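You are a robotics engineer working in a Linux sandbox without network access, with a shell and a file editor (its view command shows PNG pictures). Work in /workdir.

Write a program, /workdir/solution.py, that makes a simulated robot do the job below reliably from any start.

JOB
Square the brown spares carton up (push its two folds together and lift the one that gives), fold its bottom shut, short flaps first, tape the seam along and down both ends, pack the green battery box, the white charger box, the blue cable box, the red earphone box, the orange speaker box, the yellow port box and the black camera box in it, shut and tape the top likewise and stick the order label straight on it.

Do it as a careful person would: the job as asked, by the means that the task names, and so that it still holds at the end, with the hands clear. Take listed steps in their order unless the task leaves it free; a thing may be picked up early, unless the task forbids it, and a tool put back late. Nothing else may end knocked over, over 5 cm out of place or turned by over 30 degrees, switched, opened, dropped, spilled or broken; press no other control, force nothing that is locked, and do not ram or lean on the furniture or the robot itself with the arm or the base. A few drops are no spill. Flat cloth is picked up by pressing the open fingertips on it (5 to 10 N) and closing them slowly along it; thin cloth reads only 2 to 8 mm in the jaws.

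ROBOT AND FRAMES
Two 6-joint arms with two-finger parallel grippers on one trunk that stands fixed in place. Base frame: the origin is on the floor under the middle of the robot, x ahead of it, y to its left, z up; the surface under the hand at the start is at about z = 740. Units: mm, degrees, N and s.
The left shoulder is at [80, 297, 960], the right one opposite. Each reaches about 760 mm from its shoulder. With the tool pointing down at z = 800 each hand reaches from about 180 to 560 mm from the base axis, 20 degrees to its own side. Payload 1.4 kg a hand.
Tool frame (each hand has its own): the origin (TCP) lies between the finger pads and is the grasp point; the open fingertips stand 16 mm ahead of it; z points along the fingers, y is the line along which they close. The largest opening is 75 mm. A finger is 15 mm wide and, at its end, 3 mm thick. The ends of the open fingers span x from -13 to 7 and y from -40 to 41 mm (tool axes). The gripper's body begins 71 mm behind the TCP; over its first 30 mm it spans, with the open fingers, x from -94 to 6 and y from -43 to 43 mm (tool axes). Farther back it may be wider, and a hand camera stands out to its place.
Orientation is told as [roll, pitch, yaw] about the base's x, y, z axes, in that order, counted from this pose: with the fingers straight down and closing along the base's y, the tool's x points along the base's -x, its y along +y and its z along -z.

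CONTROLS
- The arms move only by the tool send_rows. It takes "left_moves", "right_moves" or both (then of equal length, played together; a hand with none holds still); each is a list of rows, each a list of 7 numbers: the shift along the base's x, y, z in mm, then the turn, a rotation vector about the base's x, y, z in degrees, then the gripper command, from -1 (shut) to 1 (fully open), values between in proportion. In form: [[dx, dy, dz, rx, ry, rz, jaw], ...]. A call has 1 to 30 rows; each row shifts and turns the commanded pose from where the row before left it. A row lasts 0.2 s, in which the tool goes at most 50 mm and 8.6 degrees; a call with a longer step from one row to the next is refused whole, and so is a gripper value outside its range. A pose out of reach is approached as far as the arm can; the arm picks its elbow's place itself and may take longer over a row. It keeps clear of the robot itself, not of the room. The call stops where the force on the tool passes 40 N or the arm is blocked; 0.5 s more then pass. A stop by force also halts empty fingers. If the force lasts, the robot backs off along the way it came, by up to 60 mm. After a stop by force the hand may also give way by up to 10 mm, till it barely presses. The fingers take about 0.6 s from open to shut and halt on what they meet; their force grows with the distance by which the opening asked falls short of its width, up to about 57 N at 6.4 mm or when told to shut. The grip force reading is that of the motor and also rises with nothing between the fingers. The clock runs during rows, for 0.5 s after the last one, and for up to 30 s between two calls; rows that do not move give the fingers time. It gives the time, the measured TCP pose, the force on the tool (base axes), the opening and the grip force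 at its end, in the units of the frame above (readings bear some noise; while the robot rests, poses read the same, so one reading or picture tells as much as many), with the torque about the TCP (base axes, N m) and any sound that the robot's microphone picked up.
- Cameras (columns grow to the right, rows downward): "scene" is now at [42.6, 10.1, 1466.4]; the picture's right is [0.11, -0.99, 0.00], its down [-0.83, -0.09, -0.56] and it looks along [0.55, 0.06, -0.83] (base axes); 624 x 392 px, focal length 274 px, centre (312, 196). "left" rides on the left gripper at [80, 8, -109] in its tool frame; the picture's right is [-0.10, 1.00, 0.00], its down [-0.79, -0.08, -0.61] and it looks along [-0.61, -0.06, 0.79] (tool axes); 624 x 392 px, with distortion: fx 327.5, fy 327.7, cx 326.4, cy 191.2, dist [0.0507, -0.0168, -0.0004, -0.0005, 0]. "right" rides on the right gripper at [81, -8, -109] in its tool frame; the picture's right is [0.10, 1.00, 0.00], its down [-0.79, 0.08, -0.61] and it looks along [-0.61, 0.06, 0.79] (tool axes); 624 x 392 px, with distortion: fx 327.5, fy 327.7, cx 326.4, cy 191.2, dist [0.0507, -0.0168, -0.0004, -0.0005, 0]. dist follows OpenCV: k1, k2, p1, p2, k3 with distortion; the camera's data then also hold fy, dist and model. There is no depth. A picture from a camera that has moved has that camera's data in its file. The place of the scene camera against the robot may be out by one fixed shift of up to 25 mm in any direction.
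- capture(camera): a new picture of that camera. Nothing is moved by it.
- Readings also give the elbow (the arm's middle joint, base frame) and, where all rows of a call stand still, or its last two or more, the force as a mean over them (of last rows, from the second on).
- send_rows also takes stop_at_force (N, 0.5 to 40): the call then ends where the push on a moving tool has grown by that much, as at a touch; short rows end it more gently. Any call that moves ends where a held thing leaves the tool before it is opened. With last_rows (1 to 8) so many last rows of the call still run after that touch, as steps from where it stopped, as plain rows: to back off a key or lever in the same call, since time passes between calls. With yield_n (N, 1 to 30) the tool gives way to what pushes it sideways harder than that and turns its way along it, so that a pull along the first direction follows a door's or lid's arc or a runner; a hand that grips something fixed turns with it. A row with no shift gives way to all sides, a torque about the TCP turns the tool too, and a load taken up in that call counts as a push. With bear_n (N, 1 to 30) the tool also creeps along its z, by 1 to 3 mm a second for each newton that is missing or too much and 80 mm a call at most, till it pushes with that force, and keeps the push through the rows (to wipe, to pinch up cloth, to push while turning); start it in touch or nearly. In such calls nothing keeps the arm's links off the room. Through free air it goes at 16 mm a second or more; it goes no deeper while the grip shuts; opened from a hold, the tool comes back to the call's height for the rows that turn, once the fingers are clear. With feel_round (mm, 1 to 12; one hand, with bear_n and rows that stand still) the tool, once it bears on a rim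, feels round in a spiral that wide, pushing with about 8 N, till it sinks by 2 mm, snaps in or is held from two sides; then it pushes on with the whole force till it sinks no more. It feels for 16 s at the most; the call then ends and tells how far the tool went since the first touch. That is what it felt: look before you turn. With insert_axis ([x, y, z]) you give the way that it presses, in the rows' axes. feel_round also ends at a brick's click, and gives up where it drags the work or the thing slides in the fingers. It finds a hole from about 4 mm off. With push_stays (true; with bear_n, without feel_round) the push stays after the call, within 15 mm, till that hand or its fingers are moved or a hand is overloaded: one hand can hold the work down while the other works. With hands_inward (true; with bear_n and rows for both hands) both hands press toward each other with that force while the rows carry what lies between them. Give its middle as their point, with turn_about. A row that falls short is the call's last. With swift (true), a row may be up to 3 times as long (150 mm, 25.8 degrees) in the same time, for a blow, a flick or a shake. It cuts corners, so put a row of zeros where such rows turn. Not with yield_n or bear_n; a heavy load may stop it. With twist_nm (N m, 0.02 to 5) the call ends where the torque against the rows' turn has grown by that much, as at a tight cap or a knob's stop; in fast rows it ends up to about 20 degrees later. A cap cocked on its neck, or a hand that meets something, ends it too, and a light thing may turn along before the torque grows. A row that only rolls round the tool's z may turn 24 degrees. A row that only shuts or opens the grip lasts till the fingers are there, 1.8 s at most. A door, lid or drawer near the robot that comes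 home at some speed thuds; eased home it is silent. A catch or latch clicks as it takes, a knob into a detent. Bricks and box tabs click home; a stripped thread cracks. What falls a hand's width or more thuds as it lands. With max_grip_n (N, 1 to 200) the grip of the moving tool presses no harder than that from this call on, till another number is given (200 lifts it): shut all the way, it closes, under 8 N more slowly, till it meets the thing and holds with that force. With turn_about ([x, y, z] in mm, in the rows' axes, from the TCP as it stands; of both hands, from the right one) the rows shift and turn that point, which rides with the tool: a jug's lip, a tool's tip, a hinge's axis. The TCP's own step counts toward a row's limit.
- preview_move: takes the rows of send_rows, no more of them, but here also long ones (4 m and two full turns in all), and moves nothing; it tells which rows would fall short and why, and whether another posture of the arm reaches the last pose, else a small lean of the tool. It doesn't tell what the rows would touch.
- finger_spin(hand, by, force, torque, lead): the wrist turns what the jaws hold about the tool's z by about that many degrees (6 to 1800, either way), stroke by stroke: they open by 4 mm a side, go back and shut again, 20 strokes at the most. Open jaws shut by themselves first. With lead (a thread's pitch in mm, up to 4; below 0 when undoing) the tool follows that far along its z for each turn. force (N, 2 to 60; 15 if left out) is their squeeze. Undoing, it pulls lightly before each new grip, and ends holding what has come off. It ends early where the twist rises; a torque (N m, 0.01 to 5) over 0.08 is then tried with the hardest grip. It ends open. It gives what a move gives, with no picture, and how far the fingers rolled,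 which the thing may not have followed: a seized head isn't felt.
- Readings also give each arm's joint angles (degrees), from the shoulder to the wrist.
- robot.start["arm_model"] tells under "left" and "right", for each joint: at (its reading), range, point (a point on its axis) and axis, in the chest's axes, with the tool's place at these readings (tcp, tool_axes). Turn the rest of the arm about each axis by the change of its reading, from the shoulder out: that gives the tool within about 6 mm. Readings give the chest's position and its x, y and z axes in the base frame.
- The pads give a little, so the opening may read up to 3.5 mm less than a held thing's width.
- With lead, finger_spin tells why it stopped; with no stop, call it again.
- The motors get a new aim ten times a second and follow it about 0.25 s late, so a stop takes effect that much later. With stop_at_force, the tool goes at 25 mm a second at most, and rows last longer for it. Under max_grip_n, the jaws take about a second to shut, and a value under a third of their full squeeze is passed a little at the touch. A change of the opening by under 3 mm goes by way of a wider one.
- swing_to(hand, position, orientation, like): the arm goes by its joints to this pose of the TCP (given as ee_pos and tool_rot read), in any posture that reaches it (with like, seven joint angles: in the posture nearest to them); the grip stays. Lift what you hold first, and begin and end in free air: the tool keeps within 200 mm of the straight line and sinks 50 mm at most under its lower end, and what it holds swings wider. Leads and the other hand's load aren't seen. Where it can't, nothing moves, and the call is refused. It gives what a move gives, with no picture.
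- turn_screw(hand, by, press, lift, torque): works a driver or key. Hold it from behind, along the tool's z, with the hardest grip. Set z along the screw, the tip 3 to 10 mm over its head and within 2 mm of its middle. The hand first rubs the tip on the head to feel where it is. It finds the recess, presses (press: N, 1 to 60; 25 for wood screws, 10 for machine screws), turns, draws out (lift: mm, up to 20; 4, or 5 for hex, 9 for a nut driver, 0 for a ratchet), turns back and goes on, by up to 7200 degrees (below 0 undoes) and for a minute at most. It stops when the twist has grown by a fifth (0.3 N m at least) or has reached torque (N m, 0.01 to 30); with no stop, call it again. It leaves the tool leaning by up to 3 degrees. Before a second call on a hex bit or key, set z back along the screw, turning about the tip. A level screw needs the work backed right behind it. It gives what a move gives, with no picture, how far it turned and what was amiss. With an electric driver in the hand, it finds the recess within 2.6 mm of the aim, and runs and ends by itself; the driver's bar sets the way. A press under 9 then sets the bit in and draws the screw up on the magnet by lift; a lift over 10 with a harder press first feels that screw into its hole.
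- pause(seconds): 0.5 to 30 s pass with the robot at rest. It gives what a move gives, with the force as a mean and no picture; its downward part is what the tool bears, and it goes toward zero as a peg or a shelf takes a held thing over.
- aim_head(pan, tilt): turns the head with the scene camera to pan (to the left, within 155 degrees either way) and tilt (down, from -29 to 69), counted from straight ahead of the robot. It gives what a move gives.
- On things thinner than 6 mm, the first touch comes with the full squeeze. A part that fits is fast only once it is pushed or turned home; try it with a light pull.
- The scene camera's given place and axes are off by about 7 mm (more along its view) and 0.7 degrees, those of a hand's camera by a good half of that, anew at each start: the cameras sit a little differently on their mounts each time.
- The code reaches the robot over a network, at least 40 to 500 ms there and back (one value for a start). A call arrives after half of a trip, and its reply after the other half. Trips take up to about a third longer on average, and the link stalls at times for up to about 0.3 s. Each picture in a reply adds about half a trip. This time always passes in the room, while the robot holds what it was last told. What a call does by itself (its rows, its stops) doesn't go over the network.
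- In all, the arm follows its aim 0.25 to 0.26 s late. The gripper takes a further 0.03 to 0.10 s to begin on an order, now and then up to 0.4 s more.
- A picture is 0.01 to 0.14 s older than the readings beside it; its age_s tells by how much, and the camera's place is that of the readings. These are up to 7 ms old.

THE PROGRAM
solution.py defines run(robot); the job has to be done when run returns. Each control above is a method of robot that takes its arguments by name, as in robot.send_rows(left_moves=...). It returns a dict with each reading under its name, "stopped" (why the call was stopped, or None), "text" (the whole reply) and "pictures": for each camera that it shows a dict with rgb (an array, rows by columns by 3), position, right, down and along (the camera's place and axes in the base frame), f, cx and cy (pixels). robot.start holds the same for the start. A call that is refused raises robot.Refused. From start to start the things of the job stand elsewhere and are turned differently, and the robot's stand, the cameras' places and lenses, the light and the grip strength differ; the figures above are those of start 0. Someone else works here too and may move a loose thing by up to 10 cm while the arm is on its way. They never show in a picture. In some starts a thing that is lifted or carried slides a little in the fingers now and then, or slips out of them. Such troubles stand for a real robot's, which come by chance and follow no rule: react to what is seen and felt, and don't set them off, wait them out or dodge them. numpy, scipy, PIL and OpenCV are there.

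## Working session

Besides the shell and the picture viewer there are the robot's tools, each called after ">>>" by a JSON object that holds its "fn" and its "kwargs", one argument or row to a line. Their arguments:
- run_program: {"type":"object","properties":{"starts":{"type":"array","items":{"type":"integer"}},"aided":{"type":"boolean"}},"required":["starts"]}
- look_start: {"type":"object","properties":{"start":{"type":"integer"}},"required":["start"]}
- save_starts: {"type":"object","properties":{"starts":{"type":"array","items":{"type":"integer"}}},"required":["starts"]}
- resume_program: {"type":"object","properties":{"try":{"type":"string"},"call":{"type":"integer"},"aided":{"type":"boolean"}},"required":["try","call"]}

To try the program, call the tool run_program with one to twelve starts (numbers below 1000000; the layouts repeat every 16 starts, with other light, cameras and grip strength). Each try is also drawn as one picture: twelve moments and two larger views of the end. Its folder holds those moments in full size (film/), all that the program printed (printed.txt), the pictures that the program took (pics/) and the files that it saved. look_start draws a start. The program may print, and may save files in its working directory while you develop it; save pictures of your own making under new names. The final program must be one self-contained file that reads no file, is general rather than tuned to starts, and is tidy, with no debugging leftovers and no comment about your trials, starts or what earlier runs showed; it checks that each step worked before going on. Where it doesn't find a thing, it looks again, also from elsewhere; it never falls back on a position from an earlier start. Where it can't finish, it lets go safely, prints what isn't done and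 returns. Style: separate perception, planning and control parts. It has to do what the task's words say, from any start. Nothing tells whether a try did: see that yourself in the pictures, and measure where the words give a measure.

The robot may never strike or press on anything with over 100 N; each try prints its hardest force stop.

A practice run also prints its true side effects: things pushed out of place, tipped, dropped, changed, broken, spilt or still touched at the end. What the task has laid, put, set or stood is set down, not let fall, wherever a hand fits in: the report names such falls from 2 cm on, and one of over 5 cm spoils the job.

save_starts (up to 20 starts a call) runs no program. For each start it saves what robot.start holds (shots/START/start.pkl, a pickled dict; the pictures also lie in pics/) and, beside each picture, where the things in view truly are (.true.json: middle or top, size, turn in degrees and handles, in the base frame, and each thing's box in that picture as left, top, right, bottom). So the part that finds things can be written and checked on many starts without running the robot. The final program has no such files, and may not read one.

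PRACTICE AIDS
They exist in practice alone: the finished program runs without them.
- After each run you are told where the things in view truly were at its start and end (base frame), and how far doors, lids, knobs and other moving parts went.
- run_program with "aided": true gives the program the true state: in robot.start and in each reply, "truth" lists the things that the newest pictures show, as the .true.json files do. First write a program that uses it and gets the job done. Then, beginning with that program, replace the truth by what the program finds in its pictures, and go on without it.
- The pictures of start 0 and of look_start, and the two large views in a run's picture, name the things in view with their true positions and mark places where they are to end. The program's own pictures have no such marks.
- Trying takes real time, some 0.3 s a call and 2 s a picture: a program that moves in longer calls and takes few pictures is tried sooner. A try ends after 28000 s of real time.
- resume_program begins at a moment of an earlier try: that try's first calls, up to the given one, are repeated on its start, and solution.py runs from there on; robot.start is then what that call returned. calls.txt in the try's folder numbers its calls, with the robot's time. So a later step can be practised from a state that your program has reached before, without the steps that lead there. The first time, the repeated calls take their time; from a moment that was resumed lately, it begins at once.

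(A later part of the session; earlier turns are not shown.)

```bash
cd /workdir && wc -l p/*.py && grep -n "69\b\|def fold_short\|def short" p/*.py | head -20
```

```text
   180 p/a_geometry.py
   191 p/b_robot.py
   199 p/c_things.py
   276 p/d_see.py
   251 p/e_find.py
   225 p/f_moves.py
   500 p/g_plan.py
   202 p/h_control.py
   801 p/i_job.py
  2825 total
p/f_moves.py:90:    return folding(hinge, lid.R @ rot_x(tilt) @ from_rpy(0, -22, 90 - 90 * side), np.interp(angle, (65, 110), (69, 63)), angle, *state)
p/g_plan.py:247:    def short_folds(self, lid):
p/i_job.py:545:    def fold_short(self):
```

```bash
cd /workdir && cat p/f_moves.py
```

```text
# ======================================================================================================
# Planning: the shapes of the hands' moves
#
# Each function gives one aim.  Its first arguments are the planner's to choose, and the last ones tell
# how far the move has got.
# ======================================================================================================

def viewing(roll, pitch, yaw, distance, target):
    """With a target in the part of the hand's picture that the fingers leave free."""
    R = from_rpy(roll, pitch, yaw)
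    return Aim(Pose(target - R @ (EYE + unit((-0.42, 0, 0.9)) * distance), R), OPEN)


def resting(hand):
    """Out of the way, and watching the place of work."""
    return viewing(38 * SIDE[hand], -16, -107 * SIDE[hand], 545, vec(440, 0, 850))


CAGE = 48.0
RISING = ((16, 20), (22, 17), (30, 12), (40, 9), (50, 6))


def rising_fold(corner):
    """Where the fold that gives is at a corner angle, and the direction from there to the other fold."""
    fold = vec(0, -Carton.LONG / 2 - Carton.WIDE * cos(corner), Carton.CARD + Carton.WIDE * sin(corner))
    return fold, unit(vec(0, Carton.LONG / 2, Carton.CARD) - fold)


def bracing(pitch, ground, corner, force=0.0, gap=0.0, high=0.0):
    """The left fingertips against the fold that stays down: on the table, or so high on the wall above it."""
    R = ground.R @ from_rpy(-np.interp(corner, (40, 60, 95), (20, 30, 38)), pitch, 0)
    inset = high * cos(corner) / sin(corner) if corner > 45 else 0.0
    push = -force * rising_fold(corner)[1] * (1, 1, 0) - UP * (0.0 if high else 1.5)
    return touch(ground((0, Carton.LONG / 2 + 5 + gap - inset, high + 8 * sin(abs(pitch)) - 1.4)), R, ground.R @ push)


def caging(pitch, lean, ground, corner, force=0.0, down=0.0, gap=0.0, high=0.0):
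    """The open right hand over the fold that gives, with its outer finger behind that fold."""
    fold, inward = rising_fold(corner)
    lean = np.interp(corner, (12, 30, 90, 140), (lean, 24, 24, 14))
    depth = np.interp(corner, (0, 30), (6.5 - 8 * sin(abs(pitch)), CAGE * sin(lean) - 4))
    out = max((Carton.CARD - depth * cos(corner)) / sin(corner), -0.4 * depth) if corner > 30 else -2.0
    return touch(ground(fold + (0, -out - gap, high - depth)), ground.R @ from_rpy(lean, pitch, 0),
                 ground.R @ inward * force - UP * down, CAGE, -1)


# Ways to pinch the carton: the middle between the hands, and the length and the slope of the line between them.
# Held behind its middle, the carton goes over by its own weight.
TO_RAISE, TO_TIP = ((-28, 0, 0), Carton.LONG, -0.04), ((-40, 0, -8), Carton.LONG, 0)
TO_SWIVEL, BY_LONG_WALLS = ((0, 0, 22), Carton.LONG, 0), ((0, 0, 22), Carton.WIDE, 0)


def pinching(hand, hold, lean, first, last, frame, turned=0.0, force=0.0, gap=0.0):
    """Fingertips on a wall.  They turn with the carton from their first pitch on, but not beyond the last."""
    side, (middle, length, slope) = SIDE[hand], hold
    outward = side * vec(0, 1, slope)
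    point = frame(middle + outward * (length / 2 + 6 + gap)) + UP * 0.6 * max(gap - 8, 0)
    return touch(point, frame.R @ from_rpy(-side * lean, min(first, last - turned), 0), force * (0.06 * UP - frame.R @ outward))


def tumbling(carton, goal):
    """The carton's frames, each with its turn, as it goes over forward, just clear of the table, and on to a place."""
    start = carton.across
    corners = start.inv()(np.vstack(carton.parts()))
    frames = []
    for turned in range(0, 91, 10):
        frame = start.toward(level(*goal), min(turned / 80, 1)) @ Pose(R=rot_y(turned))
        lift = np.interp(turned, (0, 10, 60, 80, 90), (0, 7, 12, 7, -1))
        frames.append((frame.shifted(UP * (TABLE + lift - frame(corners)[:, 2].min())), turned))
    return frames


def swivelling(start, goal, yaw=0.0):
    """A level frame of the carton as that is lifted and turned about the vertical, on its way to a place."""
    end = level(*goal[:2], start.p[2], yaw)
    return [(start.toward(end, share).shifted(UP * lift), 0)
            for share, lift in ((0, 0), (0, 6), (0.2, 6), (0.4, 6), (0.6, 6), (0.8, 6), (1, 6), (1, -1))]


def folding(hinge, R, radius, angle, force=0.0, gap=0.0):
    """Fingertips on the outside of a flap.  The hinge's frame is level, with y outward."""
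    outward = hinge.R @ (0, cos(angle), sin(angle))
    return touch(hinge((0, -radius * sin(angle), radius * cos(angle))) + outward * gap, R, -force * outward)


def folding_short(hand, tilt, lid, angle, *state):
    """On the short flap at the hand's own side.  The lid's x points to the right."""
    side = SIDE[hand]
    hinge = lid @ level(-side * Carton.LONG / 2, 0, -1.5 * Carton.CARD, 90 * side)
    return folding(hinge, lid.R @ rot_x(tilt) @ from_rpy(0, -22, 90 - 90 * side), np.interp(angle, (65, 110), (69, 63)), angle, *state)


SHORT_FOLD = ((0, 0, 50), (0, 0, 25), (20, 2, 16), (40, 3, 11), (65, 3.5, 8), (90, 3, 6), (110, 3, 8), (130, 3, 10), (147, 3, 11))
SHORT_RELEASE = ((120, 1, 9), (90, 0, 8), (60, 0, 30), (35, 0, 50))


def folding_long(hand, lean, pitch, lid, angle, *state):
    """On the long flap at the hand's own side.  The lid's x points away from the robot."""
    side = SIDE[hand]
    hinge = lid @ level(HOLD_AT, side * Carton.WIDE / 2, -0.5 * Carton.CARD, 90 - 90 * side)
    radius = 66 if hand == "left" else np.interp(angle, (40, 90), (62, 50))
    return folding(hinge, lid.R @ from_rpy(-side * lean, pitch, 0), radius, angle, *state)


HOLD_AT = -50.0


def straddling(pitch, lid, jaw, lean, force):
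    """The left hand with one fingertip on its own long flap, and the other one opening out over the seam."""
    return touch(lid((HOLD_AT, 21, 0.5)), lid.R @ from_rpy(-lean, pitch, 0), -UP * force, jaw, 1)


STRADDLE = ((19, 25, 6), (38, 25, 6), (38, 25, 6), (38, 0, 6), (38, 0, 9), (38, 0, 12))


def steadying(lean, pitch, lid, down=0.0, along=0.0):
    """The left fingertips on the lid, beside the way of the tape."""
    return touch(lid((10, 60, 3)), lid.R @ from_rpy(-lean, pitch, 0), lid.R @ (along, 0, -down))


def gripping_flap(aside, pitch, end, slant=0.0, high=0.0, jaw=0.0):
    """The jaws over the edge of a flap that stands up, so far along the y of a level frame on the carton's upper end."""
    return Aim(end @ Pose((0, aside, Carton.FLAP - 15 + high), from_rpy(0, pitch, slant)), jaw)


def gun_grasp(pitch, turn):
    """The tool's pose in the gun's frame.  Taping needs the turn of 180, which has the camera over the roll."""
    return Pose((-50, -18, -3), from_rpy(0, -pitch, 0) @ rot_z(turn))


def reaching_gun(gun, grasp):
    """The aims well over the gun's handle, just over it and round it."""
    return [Aim((gun @ grasp).shifted(UP * high), 48) for high in (90, 38, 0)]


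def taping(grasp, lid, along, high, lean, push_along=0.0, push_up=0.0):
    """The gun upright over the seam, leaning toward the robot, with its roller's axle at a place in the lid's frame.

    On the upright carton it goes no lower than to where the bottom's tape ends.
    """
    R = lid.R @ axes_along((0, -1, 0), (sin(lean), 0, -cos(lean)))
    gun = Pose(lid((along, 0, max(high, TABLE + 60 - lid.p[2]))) - R @ Gun.ROLLER, R)
    return Aim(gun @ grasp, 0.0, lid.R @ (push_along, 0, push_up), grasp.inv()(Gun.ROLLER))


def stroke(grasp, lid, states):
    return [taping(grasp, lid, *state) for state in states]


TAPE_APPROACH = ((168, 54, 22), (163, -51, 15), (149, -51, 15))
TAPE_STICK = ((136, -51, 15), (136, -51, 15, -2), (136, -51, 15, -4), (136, -51, 15, -5))
TAPE_UP = ((136, -28, 16, -5.5), (136, -3, 18, -5.5), (136, 5, 20, -3), (136, 10, 21, -1), (132, 15, 22))
TAPE_ON = ((72, 12, 22, 0, -6),)
TAPE_BACK = ((105, 12, 22, 0, -6), (105, 12, 22, 0, -7))
TAPE_ALONG = ((60, 12, 26, -1, -6), (-100, 12, 38, -1, -6))
TAPE_OUT = ((-116, 12, 43, -1, -3), (-127, 12, 47, -1, -1), (-140, 8, 50, -1, 0), (-144, -12, 52, 0, -0.5))
TAPE_IN = ((-136, -14, 52, 2), (-136, -14, 52, 4), (-136, -26, 52, 5), (-136, -54, 52, 5, -1))
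TAPE_CUT = tuple((-136, -54, lean, 5) for lean in (43, 38, 33, 28))
TAPE_LEAVE = ((-138, -54, 30), (-160, -54, 25), (-165, 50, 25))
TAPE_CORNERS = (*TAPE_APPROACH[:2], *TAPE_ON, TAPE_ALONG[-1], *TAPE_OUT[2:], TAPE_IN[-1], *TAPE_LEAVE[1:])


def box_grasp(box, turn, pitch):
    """The tool's pose in a box's frame."""
    half = box.size[2] / 2
    high = max(half - 17, 3 + 8 * sin(abs(pitch)) - half)
    return touch(rot_z(turn) @ (7 * sin(pitch), 0, high), from_rpy(0, -pitch, turn)).pose


def box_width(box, grasp):
    """How wide a box is for the fingers."""
    along, across = np.abs(grasp.R[:2, 1])
    return min((box.size[0] + 16 * across) / max(along, 1e-6), (box.size[1] + 16 * along) / max(across, 1e-6))


def reaching(box, grasp, room=22.0):
    """The aims well over a box, just over it and round it."""
    aim = Aim(box.pose @ grasp, min(box_width(box, grasp) + room, OPEN))
    return [aim.shifted(UP * high - aim.pose.R[:, 2] * back) for high, back in ((15, 55), (12, 14), (0, 0))]


def lowering(first, last, box, grasp, lid):
    """The way of a held box into the open carton: down the middle, and then over to its place.

    The hand leans toward the robot, by the first angle over the flaps and by the last one at the place.
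    """
    along, across, high = lid.inv()(box.pose.p)
    over = Carton.FLAP + 20 + box.size[2] / 2 - high
    way = []
    for inward, up, lean in ((1, over, first), (1, 0.6 * over, 0.65 * first), (0.7, 50, max(last, 0.3 * first)), (0, 36, last), (0, 0, last)):
        shift = lid.R @ (-0.14 * along * inward, (0.5 * lean - 0.8 * across) * inward, up + box.size[1] / 2 * sin(lean))
        way.append(Aim(Pose(box.pose.p + shift, from_rotvec(lid.R[:, 0] * lean) @ box.pose.R) @ grasp, box_width(box, grasp) + 8))
    return way


def sliding(R, point, force=0.0, high=0.0):
    """The lower fingertip on top of a thing, to draw it over the table."""
    return touch(point + UP * (2.5 + high), R, -UP * force, 6, -np.sign(R[2, 1]))


def slide_points(box, place):
    """Where a fingertip begins and ends as it draws a box to a place: behind the middle, or the box would tip over."""
    ahead, limit = box.pose.R.T @ unit(place.top - box.top), np.abs(box.size / 2 - 11)
    behind = box.pose.R @ np.clip(-0.5 * box.size[2] * ahead, -limit, limit)
    return box.top + behind, place.top + behind


def holding_label(skew, label, dip, high=0.0, along=0.0, back=0.0, jaw=0.0):
    """The jaws, nearly level, round the near end of the label."""
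    R = label.R @ rot_y(dip) @ rot_z(skew) @ from_rpy(0, -90, 0) @ rot_z(-90)
    return touch(label((along - 41, -14, high)) - R[:, 2] * back, R, jaw=jaw)


LABEL_APPROACH = ((15, 70, 0, 50, 26), (15, -5, 0, 50, 26), (15, -2, 0, 0, 26))
LABEL_LIFT = ((15, 6), (15, 30), (8, 110, -30))
LABEL_LAY = ((5, 90), (10, 55, 12), (15, 40, 9), (22, 25, 4))
LABEL_DABS = ((20, 0), (-2, 0), (-24, 0), (-46, 0), (-46, -25), (-46, 25), (46, 25), (46, -25))
LABEL_LEAVE = ((30, 18, 3, 0, 14), (30, 18, 3, 25, 14), (30, 30, 3, 45, 14))


def dabbing(lean, pitch, label, along, across, high=0.0, force=0.0):
    """The left fingertips on the label."""
    return touch(label((along, across, 3 + high)), label.R @ from_rpy(-lean, pitch, 0), -UP * force)
```

```bash
cd /workdir && sed -n 1,420p p/i_job.py
```

```text
# ======================================================================================================
# The job
# ======================================================================================================

class Worker:
    """The robot's plain skills: getting about, looking, and taking things up and putting them down."""

    HEAD_AIMS = ((-5, 58), (15, 55), (-25, 55))
    BOX_GRIP, FULL_GRIP = 30, 200

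    def __init__(self, robot):
        self.rig, self.world = Rig(robot), World()
        self.arms = self.rig.arms
        self.planner = Planner(self.world, self.arms)
        self.tints, self.scene_slip = {}, Pose()
        self.taken_from = {}

    # ---- getting about

    def travel(self, rest=0, **goals):
        """Bring hands to aims through free air: together if they can, or else in the order given."""
        balls = {hand: arm.balls(arm.wanted, arm.width) for hand, arm in self.arms.items()}
        paths = {}
        for hand, goal in goals.items():
            arm = self.arms[hand]
            if max(arm.aim.pose.gap(goal.pose)) > 0.5 or arm.aim.jaw != goal.jaw:
                paths[hand] = self.planner.route(hand, arm.wanted, goal, max(arm.width, goal.jaw), balls[OTHER[hand]])
                balls[hand] = arm.balls(paths[hand][-1], goal.jaw)
        for group in [paths] if len(paths) == 2 and self.planner.apart(paths) else [{hand: paths[hand]} for hand in paths]:
            self.rig.follow(group, {hand: goal.jaw for hand, goal in goals.items()}, rest)

    def go_alone(self, hand, goal):
        """Bring one hand to a halt at an aim, with the other at rest."""
        self.travel(3, **{OTHER[hand]: resting(OTHER[hand]), hand: goal})

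    def rest(self):
        self.travel(3, **{hand: resting(hand) for hand in HANDS})

    def withdraw(self):
        """Come to rest from wherever a step broke off."""
        hands = sorted(HANDS, key=lambda hand: len(self.arms[hand].load.blocks))
        for order in (hands, hands[::-1], hands):
            try:
                return self.draw_back(order)
            except Failed as trouble:
                print(f"While drawing back, {trouble}.")
        raise Failed("the hands cannot be drawn back")

    def draw_back(self, hands):
        """Ease off, get clear, lay down what is held where it came from, and rest."""
        for hand, arm in self.arms.items():
            if arm.load.blocks and arm.width < 5:
                arm.load = Load()
            if not arm.load.blocks and arm.aim.jaw < arm.width - 1:
                self.rig.jaws(hand, min(arm.width + 12, OPEN))
        with contextlib.suppress(Failed):
            self.rig.move(**{hand: Aim(arm.pose, arm.aim.jaw) for hand, arm in self.arms.items()})
        for hand in hands:
            arm, other = self.arms[hand], self.arms[OTHER[hand]]
            self.rig.move(speed=80, **{hand: self.planner.retreat(hand, arm.wanted, arm.aim.jaw, other.balls(other.wanted, other.width))})
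        for hand in sorted(hands, key=lambda hand: len(self.arms[hand].load.blocks)):
            self.rig.anchor(hand)
            if self.arms[hand].load.blocks:
                self.put(hand, self.taken_from[hand])
            self.travel(3, **{hand: resting(hand)})

    # ---- looking

    def look(self, name):
        picture = self.rig.picture(name)
        if name in self.arms:
            arm = self.arms[name]
            camera = HandShot(picture, name, arm.mount, arm.lead, arm.width)
            camera.pose = camera.place(arm.errors)
        else:
            camera = Camera(picture)
            camera.pose = camera.pose @ self.scene_slip
        camera.tint = self.tints.get(name, camera.tint)
        return camera.without([part for hand, arm in self.arms.items() if hand != name for part in arm.kin.parts(arm.angles, arm.width)], 7)

    def look_from_rest(self):
        self.rest()
        return [self.look(name) for name in ("scene", *HANDS)]

    def look_closely(self, hand, target, distance):
        self.go_alone(hand, self.planner.view(hand, target, distance))
        return self.look(hand)

    def look_round(self, hands=HANDS):
        """Pictures of the table, one by one as they are needed: by the head, and then from over each part of it."""
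        self.rest()
        yield self.look("scene")
        for hand in hands:
            for x, y in ((-170, 330), (50, 330), (30, 60), (-200, 60)):
                yield self.look_closely(hand, self.world.table((x, y * SIDE[hand], 0)), 420)

    def calibrate(self):
        """Find the flat carton and the table, and by them the errors of the arms and the cameras."""
        world = self.world
        self.rest()
        self.scene_slip = Pose()
        for pan, tilt in self.HEAD_AIMS:
            self.rig.aim_head(pan, tilt)
            scene = self.look("scene")
            scene.tint = self.tints["scene"] = table_tint(scene)
            ground = find_flat_carton(scene)
            if ground is not None:
                break
        else:
            raise Failed("the flat carton is not to be seen")
        scene.tint = self.tints["scene"] = tint_round(scene, ground)
        world.carton, world.table = Carton.lying(ground, Carton.FLAT), find_table(scene, ground)
        world.board = find_board(scene, world.table)
        shots = {hand: [] for hand in HANDS}
        for hand in HANDS:
            for view in self.planner.calibration_views(hand):
                self.go_alone(hand, view)
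                shots[hand].append(self.look(hand))
            self.tints[hand] = card_tint(shots[hand], ground)
            for shot in shots[hand]:
                shot.tint = self.tints[hand]
        calibration = Calibration(scene, shots, ground, world.table)
        trace("calibration", [len(s) for s in shots.values()], calibration.quality, calibration)
        if calibration.quality < 0.75:
            raise Failed("the pictures of the carton do not agree")
        ground, world.table, place, errors = calibration.unpack(calibration.x)
        world.carton, self.scene_slip = Carton.lying(ground, Carton.FLAT), calibration.first[2].inv() @ place
        for hand, arm in self.arms.items():
            arm.correct(errors[hand])

    def seek(self, what, find, hands=HANDS):
        """What find makes of the first picture round the table in which it finds anything."""
        for camera in self.look_round(hands):
            found = find(camera)
            if found:
                return found
        raise Failed(f"{what} is not to be seen")

    def seek_gun(self):
        near = self.world.table @ Pose((-100, -250, Gun.LYING))
        self.world.gun = self.seek("the tape gun", lambda camera: find_gun(
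            [camera.without(self.world.carton.parts())], near, 260, range(-40, 131, 8)), HANDS[::-1])

    def seek_label(self):
        near, leaflet = self.world.table @ level(100, -300, Label.FEEDER_HIGH, -40), World.leaflet(self.world.board).corners
        self.world.feeder = self.seek("the label", lambda camera: find_label(camera.without([leaflet]), near, 160, range(-60, 61, 5)), ["right"])

    def seek_boxes(self, names):
        def find(camera):
            self.world.boxes.update(find_boxes(camera, self.world, [name for name in names if name not in self.world.boxes]))
            return all(name in self.world.boxes for name in names)
        try:
            self.seek("a box", find)
        finally:
            self.world.missed.clear()

    def box(self, name):
        """A box on the table, which is looked for if its place is not known."""
        if name not in self.world.boxes:
            self.seek_boxes([name])
        return self.world.boxes[name]

    def see_box(self, hand, expected, reach):
        """Note where a hand's camera shows a box that is expected before it.  Returns the box, or None."""
        score, box = find_box(self.look(hand), expected, reach)
        trace("box", (score, box))
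        self.world.boxes[box.name] = box
        if score < 0.4:
            del self.world.boxes[box.name]
            self.world.missed.append(expected)
        return self.world.boxes.get(box.name)

    def see_carton(self, *guesses):
        """Find the carton, which is much like one of the guesses.  Returns the pictures."""
        cameras, guesses = self.look_from_rest(), list(guesses or [self.world.carton])
        wider = [Carton(guess.pose.moved(0, 0, turn), corner, guess.flaps).on_table() for guess in guesses
                 for turn in (0, 45, -45, 90) for corner in (guess.corner, 50, 65, 118)[:4 if guess.flaps.max() < 60 else 1]]
        for first, tried, reach in ((0, guesses, 120), (0, wider, 200), (1, wider, 200), (2, wider, 200)):
            carton = find_carton(cameras[first:] + cameras[:first], tried, reach)
            if carton is not None:
                self.world.carton = carton
                return cameras
        raise Failed("the carton is not to be seen as it should be")

    def check_carton(self):
        """Make sure that the carton is still where it was last seen."""
        if has_moved(self.look("scene"), self.world.carton):
            raise Failed("the carton has moved")

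    # ---- taking and putting

    def take(self, hand, way, widths, load, grip):
        """Go down a way, grip a thing of one of the widths at its end, and lift it."""
        self.rig.move(speed=70, rest=2, **{hand: way[:-1]})
        trace("over", hand)
        self.arms[hand].trim()
        self.rig.move(speed=25, rest=1, **{hand: way[-1]})
        if np.abs(np.subtract(widths, self.rig.jaws(hand, 0.0, grip))).min() > 6:
            self.rig.jaws(hand, way[-1].jaw)
            raise Failed(f"the {hand} hand has missed its grasp")
        trace("took", hand, widths)
        self.arms[hand].load, self.taken_from[hand] = load, way
        self.rig.move(speed=90, **{hand: [way[-1].shifted(UP * 15).opened(0), way[0].opened(0)]})

    def put(self, hand, way):
        """Carry what is held to the start of a way, set it down at its end, and come back open."""
        arm, shut = self.arms[hand], [aim.opened(0) for aim in way]
        self.travel(**{hand: shut[0]})
        self.rig.move(speed=100, **{hand: shut[1:-1]})
        for aside in ((0, 0, 0), (0, 12, 0), (0, -12, 0), (-10, 0, 0), (10, 0, 0), (0, 0, 0)):
            if self.lower(hand, shut[-2].shifted(aside), shut[-1].shifted(aside)):
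                break
        trace("put", aside, hand)
        arm.load = Load()
        if arm.width < 10:
            raise Failed(f"the {hand} hand has lost what it held")
        self.rig.move(rest=3, **{hand: [arm.aim, arm.aim, arm.aim.opened(way[-1].jaw)]})
        self.rig.move(speed=40, **{hand: way[-2].shifted(aside)})
        self.rig.move(speed=100, **{hand: way[-3::-1]})

    def lower(self, hand, over, down):
        """Lower what is held.  Returns whether it gets down, and does not come to rest on something else."""
        arm = self.arms[hand]
        self.rig.move(speed=60, rest=2, **{hand: [over, down.shifted(UP * 8)]})
        trace("lowered", hand)
        if arm.miss[2] < 13:
            arm.trim()
        self.rig.move(speed=25, **{hand: down})
        return arm.miss[2] < 13

    def take_box(self, name, plan):
        """Take up a box as plan(box) tells.  Returns that plan, or None if there is none."""
        for _ in range(4):
            planned = self.box(name)
            chosen = plan(planned)
            if chosen is None:
                return None
            hand, grasp, *_ = chosen
            self.go_alone(hand, reaching(planned, grasp)[0])
            box = self.see_box(hand, planned, 30)
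            if box and max(box.pose.gap(planned.pose)) < 15:
                del self.world.boxes[name]
                self.take(hand, reaching(box, grasp), [box_width(box, grasp), *box.size], box_load(box, grasp), self.BOX_GRIP)
                return chosen
        raise Failed(f"the {name} box is never where it was seen")

    def take_gun(self, grasp):
        """Take up the gun with the right hand."""
        self.travel(3, right=reaching_gun(self.world.gun, grasp)[0])
        cameras = [self.look(name).without(self.world.carton.parts()) for name in ("scene", "right")]
        gun = find_gun(cameras, self.world.gun, 20, (-4, 0, 4))
        moved = gun is None or max(gun.gap(self.world.gun)) > 15
        self.world.gun = None
        if moved:
            raise Failed("the gun has moved")
        self.take("right", reaching_gun(gun, grasp), [Gun.HANDLE - 2], gun_load(grasp), self.FULL_GRIP)

    def put_gun(self, grasp, place):
        self.put("right", reaching_gun(place, grasp))
        self.world.gun = place


class Job(Worker):
    """The steps of the job.  Each one checks its outcome, and can be begun again if it fails."""

    TRIES = 4

    def __init__(self, robot):
        super().__init__(robot)
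        self.work = self.gun_home = self.gun_parking = None

    def steps(self):
        def closing(end):
            return [(f"fold the short flaps of the {end}", self.fold_short),
                    (f"turn the {end}'s seam to the gun", lambda: self.draw(self.work)), (f"shut and tape the {end}", self.tape)]
        return [("calibrate the arms and cameras", self.calibrate), ("find the things", self.survey), ("clear the place of work", self.clear),
                ("square the carton up", self.square), ("stand the carton bottom up", partial(self.stand, -1)), *closing("bottom"),
                ("stand the carton upright", partial(self.stand, 1)),
                ("draw the carton near", lambda: self.draw(self.planner.open_carton().lid)),
                *[(f"pack the {name} box", partial(self.pack, name)) for name in Planner.STOWAGE], *closing("top"),
                ("stick the label on", self.label), ("put the tape gun back", self.put_gun_back)]

    def run(self):
        """Take the steps in their order.  If one cannot be done, all that is still done is to put the gun back."""
        undone = []
        for index, (name, step) in enumerate(self.steps()):
            if trace("step", self, index, name): continue
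            if undone and step != self.put_gun_back:
                undone.append(name)
                continue
            try:
                self.attempt(step)
            except Exception as trouble:
                print(f"Stopped at step {index + 1}, as {trouble}.")
                undone.append(name)
        print(f"Not done: {'; '.join(undone)}." if undone else "The order is packed, taped and labelled.")

    def attempt(self, step):
        """Try a step until it works.  Whatever goes wrong, the hands let go safely and come to rest."""
        for done in range(self.TRIES):
            try:
                if done and self.work is not None:
                    self.take_stock()
                return step()
            except Exception as trouble:
                trace("failed", trouble)
                print(f"Drawing back, as {trouble}.")
                self.withdraw()
                if done + 1 == self.TRIES:
                    raise

    def take_stock(self):
        """See where the carton and the gun have got to.  Long flaps that are not taped spring up."""
        carton = self.world.carton
        sprung = [carton.folded(90, 90, angle, angle) for angle in (25, 52) if carton.stands and carton.flaps[carton.upper][0] > 60]
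        self.see_carton(carton, *sprung)
        self.seek_gun()

    # ---- getting ready

    def survey(self):
        self.rest()
        self.world.board = find_board(self.look("scene"), self.world.table)
        self.seek_gun()
        self.seek_label()
        self.seek_boxes(Box.SIZES)
        self.work, self.gun_home = self.planner.work_place(), self.world.gun
        self.gun_parking = self.planner.gun_parking(self.work)

    def zones(self):
        """The room on the table that has to stay clear of boxes."""
        zones = Planner.work_zones(self.work) + [Block(self.planner.open_carton().pose, (265, 200, 200))]
        zones += [Block(block.pose, block.size + 20) for block in Gun.blocks(self.gun_parking)]
        return zones + Planner.squaring_zones(self.planner.flat_place(), self.work)

    def clear(self):
        """Move each box that would be in the way, or could not be reached once the carton stands."""
        for box in sorted(self.world.boxes.values(), key=lambda box: box.pose.p[0]):
            self.attempt(partial(self.clear_away, box.name))

    def clear_away(self, name):
        zones = self.zones()
        for _ in range(4):
            box, later = self.box(name), self.planner.foreseen(name, self.gun_parking)
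            if Solids(zones).clearance(box.balls) > 0 and later.within_reach(box) or not self.shift(box, zones, later):
                return

    def shift(self, box, zones, later):
        """Put a box in a better place, or draw it nearer.  Returns whether there was any way to."""
        trace("shifting", box)
        chosen = self.take_box(box.name, lambda box: self.planner.restaging(box, zones, later))
        if chosen:
            hand, _, place, way = chosen
            self.put(hand, way)
        else:
            chosen = self.planner.slide(self.box(box.name))
            trace("slide", chosen and chosen[::2])
            if chosen is None:
                return False
            hand, on_top, place = chosen
            box = self.box(box.name)
            self.go_alone(hand, on_top(box.top, 0, 45))
            seen = self.see_box(hand, box, 30)
            if seen and np.linalg.norm(seen.top - box.top) < 15:
                self.slide(hand, on_top, *slide_points(seen, place))
        self.rig.pause(0.5)
        self.see_box(hand, place, 120)
        return True

    def slide(self, hand, on_top, start, end, press=5.5, drag=1.0):
        """Draw a thing over the table with the fingertips."""
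        self.rig.move(speed=40, rest=2, **{hand: on_top(start, 0, 12)})
        self.arms[hand].trim()
        self.rig.move(speed=40, **{hand: [on_top(start, force) for force in (1, 3, press, press)]})
        trace("pressed", hand)
        self.rig.move(speed=40, rest=1, **{hand: on_top(end).pushing(drag * unit(end - start) - press * UP)})
        trace("slid", hand)
        self.rig.move(speed=70, **{hand: [on_top(end, press / 2), on_top(end), on_top(end, 0, 45)]})

    # ---- squaring and turning the carton

    def make_room(self):
        """Draw the flat carton away from the gun, if it lies too close to it."""
        for _ in range(3):
            place = self.planner.flat_place()
            if self.world.carton.corner > 12 or place.gap(self.world.carton.ground)[0] < 1:
                return
            on_top, start, end = self.planner.carton_slide(place)
            self.go_alone("left", on_top(start, 0, 45))
            self.slide("left", on_top, start, end, 8.0, 4.0)
            self.see_carton()

    def square(self, creased=False):
        """Raise the walls of the lying carton.  New card springs back, so unless it is creased it is held well past square for a while."""
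        self.make_room()
        carton = self.world.carton
        (first, last, brace, cage), rating = self.planner.squaring(carton.ground)
        trace("squaring", brace.args, cage.args, carton.ground.inv()(first.p), rating)
        if rating < -3:
            raise Failed("the hands have no room at the carton's folds")
        if carton.corner < 60:
            self.push_folds(first, last, brace, cage)
            begin, top = 95, 135
        else:
            last, begin, top = first, carton.corner - 5, 142
            self.go_alone("right", cage(last, begin, 0, 0, 0, 45))
            self.rig.move(right=cage(last, begin))
        top, wait = (112, 2) if creased else (top, 20)
        self.rig.move(speed=60, right=[cage(last, corner, np.interp(corner, (95, 125), (3, 0)), np.interp(corner, (100, 140), (8, 4)))
                                       for corner in np.linspace(begin, top, 5)])
        trace("overbent", "right")
        self.rig.pause(wait)
        corners = np.linspace(top, max(top - 50, 85), 6)[1:]
        self.rig.move(speed=60, right=[cage(last, corner, 0, max(3 - (top - corner) / 12, 0)) for corner in corners]
                      + [cage(last, corners[-1], 0, 0, 30, 50)])
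        self.world.carton = Carton.lying(last @ first.inv() @ carton.ground, 90)
        self.see_carton(*[Carton.lying(self.world.carton.ground, corner) for corner in (90, 65, 35, Carton.FLAT)])
        if abs(self.world.carton.corner - 92) > 9:
            raise Failed("the carton does not stay square")
```

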